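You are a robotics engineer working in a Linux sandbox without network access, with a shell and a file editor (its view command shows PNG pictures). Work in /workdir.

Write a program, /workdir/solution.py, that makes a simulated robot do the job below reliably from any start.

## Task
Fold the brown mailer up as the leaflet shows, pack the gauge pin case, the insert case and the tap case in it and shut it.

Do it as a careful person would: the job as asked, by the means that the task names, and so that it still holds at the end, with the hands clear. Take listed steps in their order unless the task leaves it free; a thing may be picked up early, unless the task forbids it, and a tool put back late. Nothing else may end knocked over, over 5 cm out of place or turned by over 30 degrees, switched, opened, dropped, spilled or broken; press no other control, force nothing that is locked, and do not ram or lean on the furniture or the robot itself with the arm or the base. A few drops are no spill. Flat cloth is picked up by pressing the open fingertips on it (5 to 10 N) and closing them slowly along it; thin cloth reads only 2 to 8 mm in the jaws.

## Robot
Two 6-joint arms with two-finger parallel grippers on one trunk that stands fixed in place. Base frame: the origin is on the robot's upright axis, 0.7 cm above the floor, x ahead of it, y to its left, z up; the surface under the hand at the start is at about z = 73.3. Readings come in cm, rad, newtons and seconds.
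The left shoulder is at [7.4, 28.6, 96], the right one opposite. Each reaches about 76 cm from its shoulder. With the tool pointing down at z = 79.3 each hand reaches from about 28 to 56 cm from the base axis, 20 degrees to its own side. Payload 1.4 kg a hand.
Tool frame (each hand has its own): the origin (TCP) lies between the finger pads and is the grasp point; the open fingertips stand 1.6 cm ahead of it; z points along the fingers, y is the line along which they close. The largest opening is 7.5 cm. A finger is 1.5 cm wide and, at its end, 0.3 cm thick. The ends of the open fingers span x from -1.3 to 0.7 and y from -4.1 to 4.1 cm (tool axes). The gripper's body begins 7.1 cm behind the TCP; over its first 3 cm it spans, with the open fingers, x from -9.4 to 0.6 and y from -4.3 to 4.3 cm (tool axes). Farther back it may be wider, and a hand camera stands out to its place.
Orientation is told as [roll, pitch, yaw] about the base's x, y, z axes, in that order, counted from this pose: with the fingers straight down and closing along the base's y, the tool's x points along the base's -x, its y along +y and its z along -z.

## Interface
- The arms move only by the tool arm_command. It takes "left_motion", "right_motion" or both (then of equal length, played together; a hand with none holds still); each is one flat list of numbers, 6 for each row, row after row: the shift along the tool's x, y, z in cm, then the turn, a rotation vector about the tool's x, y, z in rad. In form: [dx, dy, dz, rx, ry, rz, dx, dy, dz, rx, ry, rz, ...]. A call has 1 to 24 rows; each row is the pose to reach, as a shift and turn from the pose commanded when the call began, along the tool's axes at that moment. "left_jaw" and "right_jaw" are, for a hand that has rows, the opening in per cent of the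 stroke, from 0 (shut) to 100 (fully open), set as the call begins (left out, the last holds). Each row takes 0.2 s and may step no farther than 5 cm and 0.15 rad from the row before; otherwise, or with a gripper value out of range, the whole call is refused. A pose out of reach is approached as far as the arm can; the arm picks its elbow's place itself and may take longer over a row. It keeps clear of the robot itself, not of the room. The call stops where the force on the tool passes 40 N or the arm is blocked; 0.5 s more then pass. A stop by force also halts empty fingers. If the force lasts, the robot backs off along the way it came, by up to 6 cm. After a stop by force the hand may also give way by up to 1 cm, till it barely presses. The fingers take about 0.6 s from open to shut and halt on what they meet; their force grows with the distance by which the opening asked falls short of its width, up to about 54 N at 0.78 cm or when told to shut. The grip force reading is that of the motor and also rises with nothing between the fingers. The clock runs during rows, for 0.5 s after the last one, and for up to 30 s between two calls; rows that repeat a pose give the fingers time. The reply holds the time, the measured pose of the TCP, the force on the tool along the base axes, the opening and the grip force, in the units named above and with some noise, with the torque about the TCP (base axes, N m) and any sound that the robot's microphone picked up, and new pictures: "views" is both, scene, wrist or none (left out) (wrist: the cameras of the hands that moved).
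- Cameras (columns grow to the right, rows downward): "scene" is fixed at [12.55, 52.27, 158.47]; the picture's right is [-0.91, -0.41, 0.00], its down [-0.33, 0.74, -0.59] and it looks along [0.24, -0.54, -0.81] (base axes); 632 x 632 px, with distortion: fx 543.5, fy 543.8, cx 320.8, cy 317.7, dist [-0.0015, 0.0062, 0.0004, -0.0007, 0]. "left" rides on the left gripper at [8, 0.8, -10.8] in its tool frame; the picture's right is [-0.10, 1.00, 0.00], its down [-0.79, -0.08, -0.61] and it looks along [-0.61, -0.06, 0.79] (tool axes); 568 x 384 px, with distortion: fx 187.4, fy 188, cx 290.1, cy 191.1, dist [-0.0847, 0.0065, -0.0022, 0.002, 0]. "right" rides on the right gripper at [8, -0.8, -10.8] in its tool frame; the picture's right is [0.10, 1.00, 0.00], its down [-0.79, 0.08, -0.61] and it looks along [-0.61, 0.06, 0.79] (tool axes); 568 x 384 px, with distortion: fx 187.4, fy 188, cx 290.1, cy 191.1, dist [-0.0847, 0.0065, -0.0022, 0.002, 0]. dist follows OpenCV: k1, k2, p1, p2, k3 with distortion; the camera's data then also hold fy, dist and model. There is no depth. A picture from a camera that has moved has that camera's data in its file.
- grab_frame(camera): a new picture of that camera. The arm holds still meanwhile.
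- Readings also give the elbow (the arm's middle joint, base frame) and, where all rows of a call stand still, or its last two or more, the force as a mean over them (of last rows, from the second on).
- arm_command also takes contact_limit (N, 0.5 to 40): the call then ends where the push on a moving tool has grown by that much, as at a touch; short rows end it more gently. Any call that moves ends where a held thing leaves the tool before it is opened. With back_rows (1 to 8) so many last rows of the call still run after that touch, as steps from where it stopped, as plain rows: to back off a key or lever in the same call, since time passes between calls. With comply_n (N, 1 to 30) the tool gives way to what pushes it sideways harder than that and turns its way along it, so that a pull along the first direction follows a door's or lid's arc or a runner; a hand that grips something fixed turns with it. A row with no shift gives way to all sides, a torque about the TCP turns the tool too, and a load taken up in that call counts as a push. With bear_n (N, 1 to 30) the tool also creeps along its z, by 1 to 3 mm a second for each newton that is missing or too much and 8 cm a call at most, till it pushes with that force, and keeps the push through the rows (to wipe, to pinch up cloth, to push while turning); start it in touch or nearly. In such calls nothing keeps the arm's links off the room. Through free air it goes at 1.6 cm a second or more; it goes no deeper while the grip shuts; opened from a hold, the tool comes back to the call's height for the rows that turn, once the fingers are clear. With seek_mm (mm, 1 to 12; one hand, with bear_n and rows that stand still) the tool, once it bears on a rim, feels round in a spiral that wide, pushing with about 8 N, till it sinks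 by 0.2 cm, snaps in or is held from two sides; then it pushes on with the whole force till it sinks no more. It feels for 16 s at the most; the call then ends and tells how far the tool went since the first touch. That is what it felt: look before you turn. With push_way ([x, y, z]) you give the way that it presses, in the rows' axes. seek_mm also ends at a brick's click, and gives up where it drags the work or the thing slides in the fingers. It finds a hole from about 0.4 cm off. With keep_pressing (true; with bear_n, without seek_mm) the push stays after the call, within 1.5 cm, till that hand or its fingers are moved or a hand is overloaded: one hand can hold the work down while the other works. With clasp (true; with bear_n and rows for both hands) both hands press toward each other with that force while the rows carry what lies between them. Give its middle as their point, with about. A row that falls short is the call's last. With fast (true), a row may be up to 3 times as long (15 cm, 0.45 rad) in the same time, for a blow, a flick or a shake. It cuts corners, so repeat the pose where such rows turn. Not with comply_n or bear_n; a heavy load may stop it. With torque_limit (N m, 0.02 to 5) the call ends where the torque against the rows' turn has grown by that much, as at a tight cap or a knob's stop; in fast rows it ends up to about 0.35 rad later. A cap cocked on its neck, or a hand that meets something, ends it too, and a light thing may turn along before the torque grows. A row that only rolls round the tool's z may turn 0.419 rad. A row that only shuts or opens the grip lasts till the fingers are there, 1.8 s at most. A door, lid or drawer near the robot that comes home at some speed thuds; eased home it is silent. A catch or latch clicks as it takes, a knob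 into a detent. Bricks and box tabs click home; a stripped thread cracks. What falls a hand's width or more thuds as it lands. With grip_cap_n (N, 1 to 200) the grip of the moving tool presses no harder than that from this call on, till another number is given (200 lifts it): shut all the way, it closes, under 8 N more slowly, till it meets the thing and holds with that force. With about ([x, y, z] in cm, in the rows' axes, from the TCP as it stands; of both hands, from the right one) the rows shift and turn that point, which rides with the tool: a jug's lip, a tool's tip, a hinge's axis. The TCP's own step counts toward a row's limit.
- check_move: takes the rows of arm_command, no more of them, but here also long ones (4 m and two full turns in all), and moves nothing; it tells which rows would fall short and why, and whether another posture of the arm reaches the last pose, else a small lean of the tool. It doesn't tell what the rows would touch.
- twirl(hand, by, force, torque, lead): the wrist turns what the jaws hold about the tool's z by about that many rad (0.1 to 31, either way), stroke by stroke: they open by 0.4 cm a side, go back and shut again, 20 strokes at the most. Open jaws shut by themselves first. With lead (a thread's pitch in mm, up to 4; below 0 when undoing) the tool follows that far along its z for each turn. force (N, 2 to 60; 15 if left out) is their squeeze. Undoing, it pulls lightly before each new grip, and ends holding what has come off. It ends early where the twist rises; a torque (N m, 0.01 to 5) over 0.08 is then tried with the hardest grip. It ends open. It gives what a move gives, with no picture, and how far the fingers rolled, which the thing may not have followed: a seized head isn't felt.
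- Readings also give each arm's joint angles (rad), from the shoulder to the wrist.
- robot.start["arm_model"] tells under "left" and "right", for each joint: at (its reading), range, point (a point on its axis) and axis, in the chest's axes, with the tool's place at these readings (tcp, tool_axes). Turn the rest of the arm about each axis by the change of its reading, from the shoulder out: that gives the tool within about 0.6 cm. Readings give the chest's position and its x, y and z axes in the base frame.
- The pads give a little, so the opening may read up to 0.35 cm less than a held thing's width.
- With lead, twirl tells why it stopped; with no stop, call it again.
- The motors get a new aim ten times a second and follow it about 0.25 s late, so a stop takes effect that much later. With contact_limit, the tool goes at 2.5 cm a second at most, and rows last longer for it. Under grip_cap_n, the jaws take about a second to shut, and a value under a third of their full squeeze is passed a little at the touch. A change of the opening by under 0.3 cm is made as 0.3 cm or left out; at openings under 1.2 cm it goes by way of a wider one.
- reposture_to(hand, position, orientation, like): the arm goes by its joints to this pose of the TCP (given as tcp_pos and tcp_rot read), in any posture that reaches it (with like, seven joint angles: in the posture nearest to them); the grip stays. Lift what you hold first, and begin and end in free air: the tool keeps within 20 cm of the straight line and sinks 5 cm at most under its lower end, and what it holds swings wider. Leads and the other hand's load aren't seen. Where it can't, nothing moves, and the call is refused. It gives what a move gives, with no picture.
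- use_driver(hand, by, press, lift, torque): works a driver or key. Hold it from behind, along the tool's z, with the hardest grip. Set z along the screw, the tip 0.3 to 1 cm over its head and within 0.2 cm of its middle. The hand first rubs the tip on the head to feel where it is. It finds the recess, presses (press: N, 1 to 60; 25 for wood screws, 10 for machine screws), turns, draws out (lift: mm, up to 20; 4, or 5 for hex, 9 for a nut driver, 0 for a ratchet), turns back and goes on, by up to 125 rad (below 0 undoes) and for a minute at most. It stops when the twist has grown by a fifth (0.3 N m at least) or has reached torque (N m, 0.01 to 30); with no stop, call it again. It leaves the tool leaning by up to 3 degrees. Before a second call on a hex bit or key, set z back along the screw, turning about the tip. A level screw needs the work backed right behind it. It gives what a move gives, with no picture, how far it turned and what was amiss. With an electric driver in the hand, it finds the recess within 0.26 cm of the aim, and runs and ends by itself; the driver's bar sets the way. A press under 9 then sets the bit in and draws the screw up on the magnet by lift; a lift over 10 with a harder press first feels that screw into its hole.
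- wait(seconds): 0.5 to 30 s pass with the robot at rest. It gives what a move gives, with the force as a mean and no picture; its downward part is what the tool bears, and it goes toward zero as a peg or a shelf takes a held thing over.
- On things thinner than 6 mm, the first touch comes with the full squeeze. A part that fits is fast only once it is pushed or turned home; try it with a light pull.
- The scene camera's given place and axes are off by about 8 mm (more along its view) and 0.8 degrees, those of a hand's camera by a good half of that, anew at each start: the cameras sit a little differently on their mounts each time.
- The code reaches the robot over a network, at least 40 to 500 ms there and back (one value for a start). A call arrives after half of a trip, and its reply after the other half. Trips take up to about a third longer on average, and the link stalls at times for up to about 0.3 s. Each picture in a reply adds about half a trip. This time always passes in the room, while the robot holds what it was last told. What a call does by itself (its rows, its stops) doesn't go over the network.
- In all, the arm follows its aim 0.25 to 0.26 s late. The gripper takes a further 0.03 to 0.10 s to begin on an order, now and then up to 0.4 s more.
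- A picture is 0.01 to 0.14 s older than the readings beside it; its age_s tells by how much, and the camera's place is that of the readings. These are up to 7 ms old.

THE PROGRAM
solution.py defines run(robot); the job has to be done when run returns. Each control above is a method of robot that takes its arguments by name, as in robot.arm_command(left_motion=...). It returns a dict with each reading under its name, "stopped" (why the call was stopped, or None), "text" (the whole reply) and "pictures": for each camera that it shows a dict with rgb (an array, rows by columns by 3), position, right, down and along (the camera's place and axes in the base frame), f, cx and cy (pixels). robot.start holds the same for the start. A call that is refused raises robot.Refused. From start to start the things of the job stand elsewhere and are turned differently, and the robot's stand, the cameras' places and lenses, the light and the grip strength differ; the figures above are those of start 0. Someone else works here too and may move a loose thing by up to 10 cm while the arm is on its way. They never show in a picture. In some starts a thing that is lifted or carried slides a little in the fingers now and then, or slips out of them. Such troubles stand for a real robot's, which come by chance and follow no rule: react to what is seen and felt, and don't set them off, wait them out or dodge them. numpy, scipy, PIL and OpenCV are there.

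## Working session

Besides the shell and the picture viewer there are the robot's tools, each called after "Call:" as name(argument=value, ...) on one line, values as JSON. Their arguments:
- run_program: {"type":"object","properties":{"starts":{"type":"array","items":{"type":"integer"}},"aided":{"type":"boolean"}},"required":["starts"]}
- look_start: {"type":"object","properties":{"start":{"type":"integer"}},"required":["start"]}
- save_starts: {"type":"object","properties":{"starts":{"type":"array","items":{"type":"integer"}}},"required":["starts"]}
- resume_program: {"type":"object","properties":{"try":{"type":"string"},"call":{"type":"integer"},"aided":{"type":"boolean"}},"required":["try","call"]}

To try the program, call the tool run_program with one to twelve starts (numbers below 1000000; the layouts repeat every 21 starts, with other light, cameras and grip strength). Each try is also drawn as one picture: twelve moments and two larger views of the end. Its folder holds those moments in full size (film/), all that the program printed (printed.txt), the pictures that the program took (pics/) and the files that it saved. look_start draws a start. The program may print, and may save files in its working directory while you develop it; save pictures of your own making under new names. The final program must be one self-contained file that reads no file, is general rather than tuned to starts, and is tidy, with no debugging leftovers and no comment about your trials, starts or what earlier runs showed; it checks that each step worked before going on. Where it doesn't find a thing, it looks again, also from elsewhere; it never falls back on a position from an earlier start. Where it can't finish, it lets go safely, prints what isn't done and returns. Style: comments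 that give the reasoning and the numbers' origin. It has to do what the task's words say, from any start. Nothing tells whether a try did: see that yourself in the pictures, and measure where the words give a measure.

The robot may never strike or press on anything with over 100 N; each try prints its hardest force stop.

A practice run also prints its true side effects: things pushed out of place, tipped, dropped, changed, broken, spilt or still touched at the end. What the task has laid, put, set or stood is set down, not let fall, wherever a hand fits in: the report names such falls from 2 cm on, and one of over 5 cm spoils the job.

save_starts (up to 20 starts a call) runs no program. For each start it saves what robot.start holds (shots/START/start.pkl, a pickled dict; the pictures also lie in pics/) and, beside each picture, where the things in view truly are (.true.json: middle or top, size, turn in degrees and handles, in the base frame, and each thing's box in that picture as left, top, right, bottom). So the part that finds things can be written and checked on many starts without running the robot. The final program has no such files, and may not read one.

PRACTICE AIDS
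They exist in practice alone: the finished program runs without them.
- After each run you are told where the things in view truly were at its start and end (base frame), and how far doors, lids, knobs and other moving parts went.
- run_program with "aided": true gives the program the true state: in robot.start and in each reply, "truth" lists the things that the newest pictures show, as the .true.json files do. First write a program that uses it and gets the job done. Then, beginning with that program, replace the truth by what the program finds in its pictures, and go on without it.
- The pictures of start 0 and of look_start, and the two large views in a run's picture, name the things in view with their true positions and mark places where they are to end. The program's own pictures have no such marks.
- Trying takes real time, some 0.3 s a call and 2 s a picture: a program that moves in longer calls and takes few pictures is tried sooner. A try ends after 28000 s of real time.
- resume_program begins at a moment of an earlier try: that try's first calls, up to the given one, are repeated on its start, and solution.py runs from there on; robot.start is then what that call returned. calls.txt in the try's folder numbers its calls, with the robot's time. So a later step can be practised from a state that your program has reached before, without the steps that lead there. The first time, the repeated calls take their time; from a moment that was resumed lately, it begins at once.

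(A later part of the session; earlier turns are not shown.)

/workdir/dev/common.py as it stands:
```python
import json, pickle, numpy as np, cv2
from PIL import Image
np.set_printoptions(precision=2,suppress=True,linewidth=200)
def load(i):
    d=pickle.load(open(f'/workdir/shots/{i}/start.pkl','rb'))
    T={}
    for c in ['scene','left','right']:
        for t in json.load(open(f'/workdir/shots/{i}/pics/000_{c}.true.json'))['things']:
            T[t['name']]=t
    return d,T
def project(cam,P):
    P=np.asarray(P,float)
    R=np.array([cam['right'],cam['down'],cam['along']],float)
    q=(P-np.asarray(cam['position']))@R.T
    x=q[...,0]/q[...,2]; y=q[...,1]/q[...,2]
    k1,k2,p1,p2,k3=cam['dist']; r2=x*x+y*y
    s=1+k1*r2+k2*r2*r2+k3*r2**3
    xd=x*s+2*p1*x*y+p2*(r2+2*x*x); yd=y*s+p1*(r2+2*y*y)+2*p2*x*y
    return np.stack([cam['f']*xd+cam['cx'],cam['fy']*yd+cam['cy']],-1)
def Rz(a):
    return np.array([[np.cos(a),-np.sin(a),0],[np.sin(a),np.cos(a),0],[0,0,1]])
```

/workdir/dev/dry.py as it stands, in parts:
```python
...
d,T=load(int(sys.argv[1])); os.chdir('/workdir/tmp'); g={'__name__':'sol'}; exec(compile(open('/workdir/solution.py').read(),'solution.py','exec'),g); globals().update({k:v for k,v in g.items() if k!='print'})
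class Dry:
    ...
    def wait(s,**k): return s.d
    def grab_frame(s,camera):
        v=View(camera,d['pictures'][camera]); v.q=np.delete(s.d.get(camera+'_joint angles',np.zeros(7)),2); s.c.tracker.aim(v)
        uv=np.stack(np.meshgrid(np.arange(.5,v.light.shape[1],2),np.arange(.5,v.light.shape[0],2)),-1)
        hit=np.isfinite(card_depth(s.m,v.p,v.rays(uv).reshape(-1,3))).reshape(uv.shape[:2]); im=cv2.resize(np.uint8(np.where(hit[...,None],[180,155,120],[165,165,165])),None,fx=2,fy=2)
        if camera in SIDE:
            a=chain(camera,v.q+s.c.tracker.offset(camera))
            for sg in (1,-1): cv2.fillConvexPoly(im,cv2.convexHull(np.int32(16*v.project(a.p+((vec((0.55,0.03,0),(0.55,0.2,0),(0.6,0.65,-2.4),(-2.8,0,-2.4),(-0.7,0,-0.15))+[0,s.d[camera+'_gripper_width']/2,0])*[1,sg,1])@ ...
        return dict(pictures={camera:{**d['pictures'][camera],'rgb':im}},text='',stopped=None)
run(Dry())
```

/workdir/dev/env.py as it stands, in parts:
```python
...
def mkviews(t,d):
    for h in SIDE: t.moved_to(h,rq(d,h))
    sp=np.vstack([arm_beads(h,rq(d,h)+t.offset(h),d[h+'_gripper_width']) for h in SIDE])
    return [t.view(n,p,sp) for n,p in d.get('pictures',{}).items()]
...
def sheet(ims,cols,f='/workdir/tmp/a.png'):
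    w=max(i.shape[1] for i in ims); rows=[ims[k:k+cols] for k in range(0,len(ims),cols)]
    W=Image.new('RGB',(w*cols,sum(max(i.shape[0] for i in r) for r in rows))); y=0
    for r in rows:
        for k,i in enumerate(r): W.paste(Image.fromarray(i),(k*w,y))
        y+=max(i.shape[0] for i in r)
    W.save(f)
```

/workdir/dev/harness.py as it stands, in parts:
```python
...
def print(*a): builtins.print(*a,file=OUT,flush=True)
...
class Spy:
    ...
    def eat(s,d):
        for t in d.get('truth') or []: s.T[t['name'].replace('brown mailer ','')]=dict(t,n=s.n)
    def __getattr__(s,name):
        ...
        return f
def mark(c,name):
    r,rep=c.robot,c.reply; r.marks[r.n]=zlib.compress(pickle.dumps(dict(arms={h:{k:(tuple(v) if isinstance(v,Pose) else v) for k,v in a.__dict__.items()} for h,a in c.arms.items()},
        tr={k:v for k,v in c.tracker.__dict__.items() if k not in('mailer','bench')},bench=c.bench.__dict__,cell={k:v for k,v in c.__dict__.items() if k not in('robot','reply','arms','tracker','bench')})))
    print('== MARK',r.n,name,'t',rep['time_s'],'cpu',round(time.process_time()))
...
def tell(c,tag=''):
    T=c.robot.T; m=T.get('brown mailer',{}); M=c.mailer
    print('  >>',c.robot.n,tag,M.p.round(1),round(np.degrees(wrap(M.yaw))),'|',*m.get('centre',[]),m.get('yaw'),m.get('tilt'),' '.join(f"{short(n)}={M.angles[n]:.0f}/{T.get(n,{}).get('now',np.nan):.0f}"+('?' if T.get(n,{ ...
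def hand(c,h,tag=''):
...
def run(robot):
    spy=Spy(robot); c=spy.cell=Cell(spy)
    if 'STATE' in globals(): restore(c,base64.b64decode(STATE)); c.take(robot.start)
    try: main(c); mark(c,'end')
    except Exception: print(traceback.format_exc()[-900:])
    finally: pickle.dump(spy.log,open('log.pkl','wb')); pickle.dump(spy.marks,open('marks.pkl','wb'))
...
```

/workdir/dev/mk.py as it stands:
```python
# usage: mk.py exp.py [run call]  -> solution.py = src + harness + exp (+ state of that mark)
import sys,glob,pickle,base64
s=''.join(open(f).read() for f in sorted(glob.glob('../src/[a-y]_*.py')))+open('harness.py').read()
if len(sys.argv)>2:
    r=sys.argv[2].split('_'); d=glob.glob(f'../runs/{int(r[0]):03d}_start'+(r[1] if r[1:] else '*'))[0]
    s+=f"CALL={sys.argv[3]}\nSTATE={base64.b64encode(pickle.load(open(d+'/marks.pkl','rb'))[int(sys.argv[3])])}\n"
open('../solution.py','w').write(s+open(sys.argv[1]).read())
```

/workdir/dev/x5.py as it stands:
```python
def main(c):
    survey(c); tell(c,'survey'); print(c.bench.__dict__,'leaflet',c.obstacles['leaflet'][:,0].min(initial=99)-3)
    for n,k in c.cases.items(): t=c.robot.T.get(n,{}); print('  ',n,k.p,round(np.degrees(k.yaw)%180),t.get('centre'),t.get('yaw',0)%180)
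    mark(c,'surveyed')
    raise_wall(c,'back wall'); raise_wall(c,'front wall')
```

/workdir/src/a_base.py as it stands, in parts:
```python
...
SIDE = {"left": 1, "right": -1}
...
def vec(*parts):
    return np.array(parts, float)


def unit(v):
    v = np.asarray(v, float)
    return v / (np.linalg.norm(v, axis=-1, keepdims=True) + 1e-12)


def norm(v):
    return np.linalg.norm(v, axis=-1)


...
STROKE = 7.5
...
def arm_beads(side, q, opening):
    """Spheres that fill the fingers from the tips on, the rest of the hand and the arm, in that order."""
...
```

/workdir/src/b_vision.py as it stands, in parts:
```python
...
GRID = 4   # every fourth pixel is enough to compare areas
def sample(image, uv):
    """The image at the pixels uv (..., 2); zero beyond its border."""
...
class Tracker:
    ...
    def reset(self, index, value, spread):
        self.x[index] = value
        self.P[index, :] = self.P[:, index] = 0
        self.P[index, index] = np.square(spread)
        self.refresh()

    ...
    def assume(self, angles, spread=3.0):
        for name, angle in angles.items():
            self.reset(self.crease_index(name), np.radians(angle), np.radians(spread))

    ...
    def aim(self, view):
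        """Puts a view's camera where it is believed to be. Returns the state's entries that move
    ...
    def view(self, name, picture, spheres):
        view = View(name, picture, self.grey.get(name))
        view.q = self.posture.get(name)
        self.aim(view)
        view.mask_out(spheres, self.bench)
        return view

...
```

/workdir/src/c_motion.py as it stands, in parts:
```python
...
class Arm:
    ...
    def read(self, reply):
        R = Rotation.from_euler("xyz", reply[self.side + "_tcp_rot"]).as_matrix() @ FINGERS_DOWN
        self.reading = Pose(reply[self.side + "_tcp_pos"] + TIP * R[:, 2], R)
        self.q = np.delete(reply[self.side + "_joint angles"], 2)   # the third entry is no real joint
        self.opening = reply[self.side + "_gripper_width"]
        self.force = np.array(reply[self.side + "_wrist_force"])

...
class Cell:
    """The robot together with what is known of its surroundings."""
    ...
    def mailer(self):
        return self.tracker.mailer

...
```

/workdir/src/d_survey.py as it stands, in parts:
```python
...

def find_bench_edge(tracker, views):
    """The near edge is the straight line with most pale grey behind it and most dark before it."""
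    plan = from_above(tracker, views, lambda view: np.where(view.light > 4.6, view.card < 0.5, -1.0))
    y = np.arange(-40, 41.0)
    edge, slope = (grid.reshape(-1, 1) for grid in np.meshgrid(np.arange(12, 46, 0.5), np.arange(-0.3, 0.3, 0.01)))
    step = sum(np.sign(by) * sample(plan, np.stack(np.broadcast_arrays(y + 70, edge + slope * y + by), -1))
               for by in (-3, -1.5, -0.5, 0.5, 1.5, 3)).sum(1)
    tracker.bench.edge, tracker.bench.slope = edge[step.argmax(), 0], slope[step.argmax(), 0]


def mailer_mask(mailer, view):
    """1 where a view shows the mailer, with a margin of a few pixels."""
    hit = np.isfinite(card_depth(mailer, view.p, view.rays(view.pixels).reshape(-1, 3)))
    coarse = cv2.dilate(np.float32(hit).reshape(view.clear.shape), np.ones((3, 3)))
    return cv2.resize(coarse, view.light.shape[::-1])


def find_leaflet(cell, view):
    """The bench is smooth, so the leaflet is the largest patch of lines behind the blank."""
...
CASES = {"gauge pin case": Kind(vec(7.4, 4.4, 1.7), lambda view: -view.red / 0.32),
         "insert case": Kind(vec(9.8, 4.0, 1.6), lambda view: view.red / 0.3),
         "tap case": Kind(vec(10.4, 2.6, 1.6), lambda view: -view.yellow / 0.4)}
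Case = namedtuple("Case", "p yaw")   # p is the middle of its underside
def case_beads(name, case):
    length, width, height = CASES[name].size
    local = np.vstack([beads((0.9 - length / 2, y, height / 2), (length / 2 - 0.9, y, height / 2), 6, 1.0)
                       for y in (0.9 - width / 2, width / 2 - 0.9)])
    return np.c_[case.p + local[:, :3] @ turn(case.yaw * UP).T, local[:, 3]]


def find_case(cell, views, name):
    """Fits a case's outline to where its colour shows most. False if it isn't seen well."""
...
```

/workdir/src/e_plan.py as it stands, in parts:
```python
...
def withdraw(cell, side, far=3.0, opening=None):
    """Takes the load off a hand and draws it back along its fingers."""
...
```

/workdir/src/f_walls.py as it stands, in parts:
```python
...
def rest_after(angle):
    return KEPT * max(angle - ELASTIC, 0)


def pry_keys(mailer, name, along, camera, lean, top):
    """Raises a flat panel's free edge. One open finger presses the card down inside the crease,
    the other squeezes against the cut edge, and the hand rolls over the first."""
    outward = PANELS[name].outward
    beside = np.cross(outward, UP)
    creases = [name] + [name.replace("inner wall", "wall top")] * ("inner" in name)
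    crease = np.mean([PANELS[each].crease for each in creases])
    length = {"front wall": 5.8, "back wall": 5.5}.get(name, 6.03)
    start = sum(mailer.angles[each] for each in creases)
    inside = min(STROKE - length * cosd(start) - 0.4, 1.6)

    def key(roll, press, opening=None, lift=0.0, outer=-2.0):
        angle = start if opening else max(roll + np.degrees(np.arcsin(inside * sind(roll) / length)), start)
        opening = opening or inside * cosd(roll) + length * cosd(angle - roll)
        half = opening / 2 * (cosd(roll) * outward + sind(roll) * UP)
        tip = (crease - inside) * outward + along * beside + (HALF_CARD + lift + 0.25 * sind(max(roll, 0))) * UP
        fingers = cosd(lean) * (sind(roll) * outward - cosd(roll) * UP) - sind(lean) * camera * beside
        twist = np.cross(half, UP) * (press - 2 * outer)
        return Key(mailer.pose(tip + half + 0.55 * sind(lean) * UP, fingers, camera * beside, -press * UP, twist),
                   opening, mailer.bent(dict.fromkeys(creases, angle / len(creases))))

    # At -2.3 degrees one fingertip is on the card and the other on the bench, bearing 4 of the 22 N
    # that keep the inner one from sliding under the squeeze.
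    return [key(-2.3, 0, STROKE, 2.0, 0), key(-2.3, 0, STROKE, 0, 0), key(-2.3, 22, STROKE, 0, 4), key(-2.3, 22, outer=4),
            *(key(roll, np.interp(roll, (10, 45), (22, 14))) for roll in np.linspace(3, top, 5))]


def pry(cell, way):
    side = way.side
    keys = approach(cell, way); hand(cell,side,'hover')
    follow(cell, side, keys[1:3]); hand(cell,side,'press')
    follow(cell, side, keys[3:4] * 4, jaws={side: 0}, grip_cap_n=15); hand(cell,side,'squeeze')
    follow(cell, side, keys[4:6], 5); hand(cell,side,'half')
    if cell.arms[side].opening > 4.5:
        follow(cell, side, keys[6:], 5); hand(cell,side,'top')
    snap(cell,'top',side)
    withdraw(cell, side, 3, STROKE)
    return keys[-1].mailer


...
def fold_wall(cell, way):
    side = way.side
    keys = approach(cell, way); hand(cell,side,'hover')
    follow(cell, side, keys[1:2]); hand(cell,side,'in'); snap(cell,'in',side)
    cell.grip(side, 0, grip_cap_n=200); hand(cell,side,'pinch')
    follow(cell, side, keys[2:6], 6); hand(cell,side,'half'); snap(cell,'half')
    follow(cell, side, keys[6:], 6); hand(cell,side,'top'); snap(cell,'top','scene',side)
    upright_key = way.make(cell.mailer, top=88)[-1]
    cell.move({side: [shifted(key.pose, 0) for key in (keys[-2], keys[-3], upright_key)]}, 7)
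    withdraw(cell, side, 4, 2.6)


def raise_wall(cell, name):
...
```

```bash
cd /workdir/dev; sed -i 's/wrap(M.yaw)/M.place[2]/' harness.py; python - <<'E'
s=open('dry.py').read()
s=s.replace("    def grab_frame(s,camera):\n","    def grab_frame(s,camera):\n        if hasattr(g['CELL'],'free'): s.m=g['CELL'].mailer; s.c.tracker=g['CELL'].tracker\n")
s=s.replace("run(Dry())","""def real(t):
    v=t.view('scene',d['pictures']['scene'],np.vstack([arm_beads(h,np.delete(d[h+'_joint angles'],2),7.5)+[0,0,0,2] for h in SIDE])); return v
_e,_l=g['find_bench_edge'],g['find_leaflet']
g['find_bench_edge']=lambda t,V:_e(t,[real(t)]); g['find_leaflet']=lambda c,v:_l(c,real(c.tracker))
def fc(c,V,n):
    if n not in c.cases: c.cases[n]=Case(vec(*T[n]['centre'][:2],c.bench.z),np.radians(T[n]['yaw'])) if n in T else Case(vec(45,45 if 'ins' in n else -45,c.bench.z),0)
    c.obstacles[n]=case_beads(n,c.cases[n]); return True
g['find_case']=fc
run(Dry())""")
open('dry.py','w').write(s)
s=open('harness.py').read()
s=s.replace("spy=Spy(robot); c=spy.cell=Cell(spy)","global CELL\n    spy=Spy(robot); CELL=c=spy.cell=Cell(spy)")
open('harness.py','w').write(s)
s=open('../src/f_walls.py').read()
s=s.replace('''    withdraw(cell, side, 3, STROKE)
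    return keys[-1].mailer
''','''    withdraw(cell, side, 3, STROKE)
    expect_rest(cell, keys[-1].mailer)
''').replace('''    withdraw(cell, side, 4, 2.6)
''','''    withdraw(cell, side, 4, 2.6)
    expect_rest(cell, keys[-1].mailer)
''').replace('''def pry_keys(''','''def expect_rest(cell, folded):
    cell.tracker.assume({name: max(rest_after(angle), cell.mailer.angles[name])
                         for name, angle in folded.angles.items() if angle > cell.mailer.angles[name] + 5}, 8)


def pry_keys(''')
open('../src/f_walls.py','w').write(s)
E
python mk.py x5.py; for i in 3 4 19; do time python dry.py $i; grep -v ' at \[' ../tmp/out.txt | cut -c1-170 | head -30; done
```

```text
  >> 21 survey [41.9  0.7 74.4] -110 | None None 
{'z': np.float64(74.2905417352624), 'edge': np.float64(30.0), 'slope': np.float64(0.07000000000000034), 'depth': 65.0} leaflet 74.0
   gauge pin case [ 44.8  -24.6   74.29] 54 None 0
   insert case [55.7  45.8  74.29] 141 None 0
   tap case [ 61.   -29.6   74.29] 25 None 0
File "solution.py", line 1445, in mark
    r,rep=c.robot,c.reply; r.marks[r.n]=zlib.compress(pickle.dumps(dict(arms={h:{k:(tuple(v) if isinstance(v,Pose) else v) for k,v in a.__dict__.items()} for h,a in c.arm
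                                                      ~~~~~~~~~~~~^^^^^^^^^^^^^^^^^^^^^^^^^^^^^^^^^^^^^^^^^^^^^^^^^^^^^^^^^^^^^^^^^^^^^^^^^^^^^^^^^^^^^^^^^^^^^^^^^^^^^^^^
        tr={k:v for k,v in c.tracker.__dict__.items() if k not in('mailer','bench')},bench=c.bench.__dict__,cell={k:v for k,v in c.__dict__.items() if k not in('robot','r
        ^^^^^^^^^^^^^^^^^^^^^^^^^^^^^^^^^^^^^^^^^^^^^^^^^^^^^^^^^^^^^^^^^^^^^^^^^^^^^^^^^^^^^^^^^^^^^^^^^^^^^^^^^^^^^^^^^^^^^^^^^^^^^^^^^^^^^^^^^^^^^^^^^^^^^^^^^^^^^^^^^^
_pickle.PicklingError: Can't pickle <class 'sol.Case'>: import of module 'sol' failed

  >> 21 survey [27.6 -5.7 74.5] -96 | None None 
{'z': np.float64(74.35881792238133), 'edge': np.float64(18.5), 'slope': np.float64(0.11000000000000038), 'depth': 65.0} leaflet 59.0
   gauge pin case [ 47.8  -45.3   74.36] 22 None 0
   insert case [49.3  24.4  74.36] 44 None 0
   tap case [ 29.8  -37.5   74.36] 58 None 0
File "solution.py", line 1445, in mark
    r,rep=c.robot,c.reply; r.marks[r.n]=zlib.compress(pickle.dumps(dict(arms={h:{k:(tuple(v) if isinstance(v,Pose) else v) for k,v in a.__dict__.items()} for h,a in c.arm
                                                      ~~~~~~~~~~~~^^^^^^^^^^^^^^^^^^^^^^^^^^^^^^^^^^^^^^^^^^^^^^^^^^^^^^^^^^^^^^^^^^^^^^^^^^^^^^^^^^^^^^^^^^^^^^^^^^^^^^^^
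        tr={k:v for k,v in c.tracker.__dict__.items() if k not in('mailer','bench')},bench=c.bench.__dict__,cell={k:v for k,v in c.__dict__.items() if k not in('robot','r
        ^^^^^^^^^^^^^^^^^^^^^^^^^^^^^^^^^^^^^^^^^^^^^^^^^^^^^^^^^^^^^^^^^^^^^^^^^^^^^^^^^^^^^^^^^^^^^^^^^^^^^^^^^^^^^^^^^^^^^^^^^^^^^^^^^^^^^^^^^^^^^^^^^^^^^^^^^^^^^^^^^^
_pickle.PicklingError: Can't pickle <class 'sol.Case'>: import of module 'sol' failed

  >> 21 survey [54.3 13.5 73.5] 79 | None None 
{'z': np.float64(73.36300009444355), 'edge': np.float64(28.5), 'slope': np.float64(-0.10999999999999982), 'depth': 65.0} leaflet 84.0
   gauge pin case [ 74.8  -13.5   73.36] 152 None 0
   insert case [68.8  40.6  73.36] 62 None 0
   tap case [ 49.3  -22.    73.36] 66 None 0
File "solution.py", line 1445, in mark
    r,rep=c.robot,c.reply; r.marks[r.n]=zlib.compress(pickle.dumps(dict(arms={h:{k:(tuple(v) if isinstance(v,Pose) else v) for k,v in a.__dict__.items()} for h,a in c.arm
                                                      ~~~~~~~~~~~~^^^^^^^^^^^^^^^^^^^^^^^^^^^^^^^^^^^^^^^^^^^^^^^^^^^^^^^^^^^^^^^^^^^^^^^^^^^^^^^^^^^^^^^^^^^^^^^^^^^^^^^^
        tr={k:v for k,v in c.tracker.__dict__.items() if k not in('mailer','bench')},bench=c.bench.__dict__,cell={k:v for k,v in c.__dict__.items() if k not in('robot','r
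        ^^^^^^^^^^^^^^^^^^^^^^^^^^^^^^^^^^^^^^^^^^^^^^^^^^^^^^^^^^^^^^^^^^^^^^^^^^^^^^^^^^^^^^^^^^^^^^^^^^^^^^^^^^^^^^^^^^^^^^^^^^^^^^^^^^^^^^^^^^^^^^^^^^^^^^^^^^^^^^^^^^
_pickle.PicklingError: Can't pickle <class 'sol.Case'>: import of module 'sol' failed

real	0m2.199s
user	0m2.623s
sys	0m0.148s

real	0m2.210s
user	0m2.655s
sys	0m0.087s

real	0m2.116s
user	0m2.604s
sys	0m0.075s
```

```bash
cd /workdir/dev; python - <<'E'
s=open('harness.py').read()
s=s.replace("def mark(c,name):","import sys,types\nsys.modules['solmod']=types.ModuleType('solmod'); Case.__module__='solmod'; sys.modules['solmod'].Case=Case\ndef mark(c,name):")
open('harness.py','w').write(s)
s=open('../src/d_survey.py').read()
a=s.index('def find_bench_edge'); b=s.index('def mailer_mask')
s=s[:a]+'''def find_bench_edge(tracker, views):
    """The near edge is the line along which all views get darker toward the robot.
    Lines on the floor show at a different place in each view."""
    y = np.arange(-40, 41.0)
    edge, slope = (grid.reshape(-1, 1) for grid in np.meshgrid(np.arange(12, 46, 0.5), np.arange(-0.3, 0.3, 0.015)))
    line = np.stack(np.broadcast_arrays(edge + slope * y, y, tracker.bench.z), -1)
    step = 0.0
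    for view in views:
        tracker.aim(view)
        behind, before = view.project(line + [1, 0, 0]), view.project(line - [1, 0, 0])
        seen = sample(view.clear, before / GRID) * (sample(view.vote, behind / GRID) < -0.9)
        seen *= (sample(view.light, behind) > 4.6) & (unit(line - view.p) @ view.R[:, 2] > 0.4)
        step += (seen * np.clip(sample(view.light, behind) - sample(view.light, before) - 0.08, -0.2, 0.2)).sum(1)
    tracker.bench.edge, tracker.bench.slope = edge[step.argmax(), 0], slope[step.argmax(), 0]


'''+s[b:]
open('../src/d_survey.py','w').write(s)
s=open('dry.py').read()
s=s.replace("_e(t,[real(t)])","_e(t,[real(t)]+[rw(t,h) for h in SIDE])").replace("_e,_l=","def rw(t,h):\n    k=t.posture[h]; t.posture[h]=np.delete(d[h+'_joint angles'],2); v=t.view(h,d['pictures'][h],np.vstack([arm_beads(h,np.delete(d[h+'_joint angles'],2),7.5) for h in SIDE])); t.posture[h]=k; return v\n_e,_l=")
open('dry.py','w').write(s)
E
cat > top3.py <<'E'
exec(open('env.py').read())
from common import load
ims=[]
class R: pass
for i in list(range(21))+[40,61,82]:
    d,T=load(i); R.start=d; c=Cell(R); t=c.tracker; m=T['brown mailer']; z=m['centre'][2]-.15; t.reset(t.AT['bench'],z,.1); t.reset(t.AT['place'],[*m['centre'][:2],np.radians(m['yaw'])],1)
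    V=mkviews(t,d); v=[v for v in V if v.name=='scene'][0]; find_bench_edge(t,V); find_leaflet(c,v)
    X,Y=np.meshgrid(np.arange(95,10,-.5),np.arange(55,-50,-.5),indexing='ij'); im=sample(v.rgb,v.project(np.dstack([X,Y,0*X+z])))
    px=lambda p:(int((55-p[1])*2),int((95-p[0])*2))
    cv2.line(im,px((c.bench.edge+50*c.bench.slope,50)),px((c.bench.edge-50*c.bench.slope,-50)),(255,0,0))
    for p in c.obstacles['leaflet'][::6]: cv2.circle(im,px(p-[3,0,0,0]),1,(0,0,255))
    o=[]
    for n in CASES:
        ok=find_case(c,V,n)
        if ok and n in T: k=c.cases[n]; o+=[f"{c.match:.2f} {norm(k.p[:2]-T[n]['centre'][:2]):4.1f} {(np.degrees(k.yaw)-T[n]['yaw']+90)%180-90:3.0f} |"]
        else: o+=[f'{c.match:.2f}   --  {int(n in T)}  |']
    print(i,c.bench.edge,*o)
    cv2.putText(im,str(i),(2,12),0,.45,(255,255,255)); ims.append(im)
sheet(ims,6)
E
python top3.py
```

```text
0 22.5 0.38  2.9  -4 | 0.40  1.5   4 | 0.22  1.1  -6 |
1 23.5 0.28  0.8   1 | 0.34  1.2   5 | 0.42  0.5   0 |
2 20.5 0.36  0.5   1 | 0.31  1.6  -2 | 0.29  1.5   2 |
3 30.5 0.21  2.2   1 | 0.18   --  1  | 0.23  2.6   0 |
4 17.0 0.23  0.8   1 | 0.27  0.2   0 | 0.30  1.6   3 |
5 31.0 0.22  2.7  -0 | 0.39  1.3   1 | 0.24  2.4  -2 |
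6 17.0 0.23  2.5   3 | 0.48  1.8   3 | 0.24  4.0   4 |
7 17.0 0.33  2.6   4 | 0.13   --  1  | 0.33  2.3   0 |
8 32.5 0.37 55.0 -69 | 0.26  2.1  -2 | 0.23 44.8 -61 |
9 18.5 0.28  1.4   1 | 0.44  0.4  -0 | 0.20   --  1  |
10 19.5 0.27  3.4   1 | 0.20   --  1  | 0.19   --  1  |
11 32.0 0.34  0.8   0 | 0.12   --  1  | 0.32  0.6   1 |
12 24.0 0.42  0.8  -1 | 0.30  2.0   1 | 0.27  1.9   2 |
13 16.5 0.26  2.4   7 | 0.42  2.1   2 | 0.26  0.9  -1 |
14 31.5 0.22  1.5  -1 | 0.40  0.7  -0 | 0.33  0.6   0 |
15 27.5 0.15   --  1  | 0.24  1.1  -1 | 0.25  2.8  -0 |
16 21.5 0.49  2.3  -0 | 0.27  1.9  -0 | 0.28  3.8   1 |
17 22.0 0.32  2.3  -0 | 0.18   --  1  | 0.27  3.0   1 |
18 25.5 0.29  1.3   2 | 0.38  6.0   4 | 0.25  0.9  -2 |
19 34.0 0.63  1.1   1 | 0.30  1.7   1 | 0.26  6.0  -1 |
20 26.5 0.36  1.8   2 | 0.26  3.0   1 | 0.21  3.0  -2 |
40 33.5 0.55  3.9   0 | 0.40  1.9  -0 | 0.29  4.7  -3 |
61 33.0 0.38  2.4   0 | 0.53  3.6  -1 | 0.16   --  1  |
82 33.5 0.67  1.5   1 | 0.28  1.5   1 | 0.18   --  1  |
```

View /workdir/tmp/a.png

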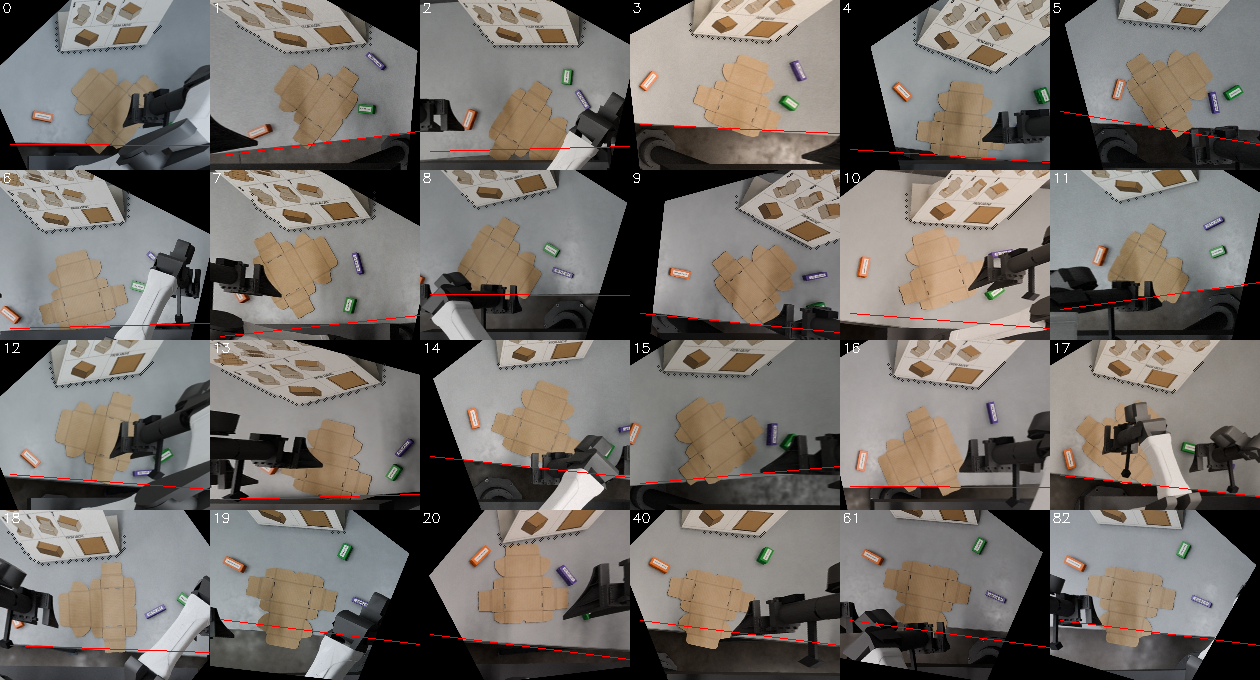

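```bash
cd /workdir; ls -la . src dev; wc -l src/*.py dev/*.py
```

```text
.:
total 116
drwxr-xr-x  9 agent agent  4096 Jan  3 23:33 .
drwxr-xr-x 22 root  root   4096 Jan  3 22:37 ..
drwxr-xr-x  2 agent agent  4096 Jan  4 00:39 dev
drwxr-xr-x  2 agent agent  4096 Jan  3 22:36 pics
drwxr-xr-x 20 agent agent  4096 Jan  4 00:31 runs
drwxr-xr-x 43 agent agent  4096 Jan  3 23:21 shots
-rw-r--r--  1 agent agent 75001 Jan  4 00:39 solution.py
drwxr-xr-x  2 agent agent  4096 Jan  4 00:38 src
drwxr-xr-x  3 agent agent  4096 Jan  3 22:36 start0
drwxr-xr-x  2 agent agent  4096 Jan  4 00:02 tmp

dev:
total 164
drwxr-xr-x 2 agent agent 4096 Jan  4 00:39 .
drwxr-xr-x 9 agent agent 4096 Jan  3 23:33 ..
-rw-r--r-- 1 agent agent 1019 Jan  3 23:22 aid.py
-rw-r--r-- 1 agent agent 1019 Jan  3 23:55 cal1.py
-rw-r--r-- 1 agent agent 1493 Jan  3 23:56 cal2.py
-rw-r--r-- 1 agent agent 1783 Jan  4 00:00 cal3.py
-rw-r--r-- 1 agent agent  873 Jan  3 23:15 common.py
-rw-r--r-- 1 agent agent  792 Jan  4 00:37 cs.py
-rw-r--r-- 1 agent agent 3253 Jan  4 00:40 dry.py
-rw-r--r-- 1 agent agent 1395 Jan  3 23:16 e1.py
-rw-r--r-- 1 agent agent 1381 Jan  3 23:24 e2.py
-rw-r--r-- 1 agent agent 1105 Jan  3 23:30 e3.py
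-rw-r--r-- 1 agent agent 1524 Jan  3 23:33 e4.py
-rw-r--r-- 1 agent agent 1282 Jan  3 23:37 e5.py
-rw-r--r-- 1 agent agent 1534 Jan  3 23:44 e6.py
-rw-r--r-- 1 agent agent  640 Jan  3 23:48 e7.py
-rw-r--r-- 1 agent agent 1562 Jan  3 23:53 e8.py
-rw-r--r-- 1 agent agent 1261 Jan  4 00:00 env.py
-rw-r--r-- 1 agent agent 1562 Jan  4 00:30 fmap.py
-rw-r--r-- 1 agent agent 1456 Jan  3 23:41 geo.py
-rw-r--r-- 1 agent agent 3881 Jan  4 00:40 harness.py
-rw-r--r-- 1 agent agent 1496 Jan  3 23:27 kin.py
-rw-r--r-- 1 agent agent 2692 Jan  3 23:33 lib0.py
-rw-r--r-- 1 agent agent 1108 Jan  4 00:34 m1.py
-rw-r--r-- 1 agent agent  524 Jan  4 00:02 mk.py
-rw-r--r-- 1 agent agent  767 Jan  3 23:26 mont.py
-rw-r--r-- 1 agent agent  121 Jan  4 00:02 out.sh
-rw-r--r-- 1 agent agent    0 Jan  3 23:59 out.txt
-rw-r--r-- 1 agent agent 1558 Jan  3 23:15 outline.py
-rw-r--r-- 1 agent agent 1112 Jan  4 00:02 pics.py
-rw-r--r-- 1 agent agent 2837 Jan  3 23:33 pnp.py
-rw-r--r-- 1 agent agent 2086 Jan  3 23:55 sysid.py
-rw-r--r-- 1 agent agent 1940 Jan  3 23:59 t.py
-rw-r--r-- 1 agent agent 1628 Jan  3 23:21 top.py
-rw-r--r-- 1 agent agent  965 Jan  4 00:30 top2.py
-rw-r--r-- 1 agent agent 1153 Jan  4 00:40 top3.py
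-rw-r--r-- 1 agent agent 2215 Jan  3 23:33 vis0.py
-rw-r--r-- 1 agent agent  793 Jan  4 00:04 x1.py
-rw-r--r-- 1 agent agent 1013 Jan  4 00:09 x2.py
-rw-r--r-- 1 agent agent  870 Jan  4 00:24 x3.py
-rw-r--r-- 1 agent agent 1333 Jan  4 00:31 x4.py
-rw-r--r-- 1 agent agent  344 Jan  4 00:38 x5.py

src:
total 88
drwxr-xr-x 2 agent agent  4096 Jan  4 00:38 .
drwxr-xr-x 9 agent agent  4096 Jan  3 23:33 ..
-rw-r--r-- 1 agent agent 11380 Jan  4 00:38 a_base.py
-rw-r--r-- 1 agent agent 20579 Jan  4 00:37 b_vision.py
-rw-r--r-- 1 agent agent 12111 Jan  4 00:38 c_motion.py
-rw-r--r-- 1 agent agent  9959 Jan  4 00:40 d_survey.py
-rw-r--r-- 1 agent agent 10786 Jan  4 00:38 e_plan.py
-rw-r--r-- 1 agent agent  6403 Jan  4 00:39 f_walls.py
   271 src/a_base.py
   397 src/b_vision.py
   248 src/c_motion.py
   180 src/d_survey.py
   214 src/e_plan.py
   119 src/f_walls.py
    20 dev/aid.py
    20 dev/cal1.py
    28 dev/cal2.py
    24 dev/cal3.py
    21 dev/common.py
    13 dev/cs.py
    43 dev/dry.py
    26 dev/e1.py
    26 dev/e2.py
    20 dev/e3.py
    27 dev/e4.py
    19 dev/e5.py
    25 dev/e6.py
    13 dev/e7.py
    29 dev/e8.py
    24 dev/env.py
    23 dev/fmap.py
    20 dev/geo.py
    58 dev/harness.py
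    28 dev/kin.py
    54 dev/lib0.py
    13 dev/m1.py
     7 dev/mk.py
    14 dev/mont.py
    33 dev/outline.py
    13 dev/pics.py
    47 dev/pnp.py
    33 dev/sysid.py
    25 dev/t.py
    27 dev/top.py
    16 dev/top2.py
    19 dev/top3.py
    35 dev/vis0.py
    14 dev/x1.py
    17 dev/x2.py
    14 dev/x3.py
    21 dev/x4.py
     5 dev/x5.py
  2343 total
```

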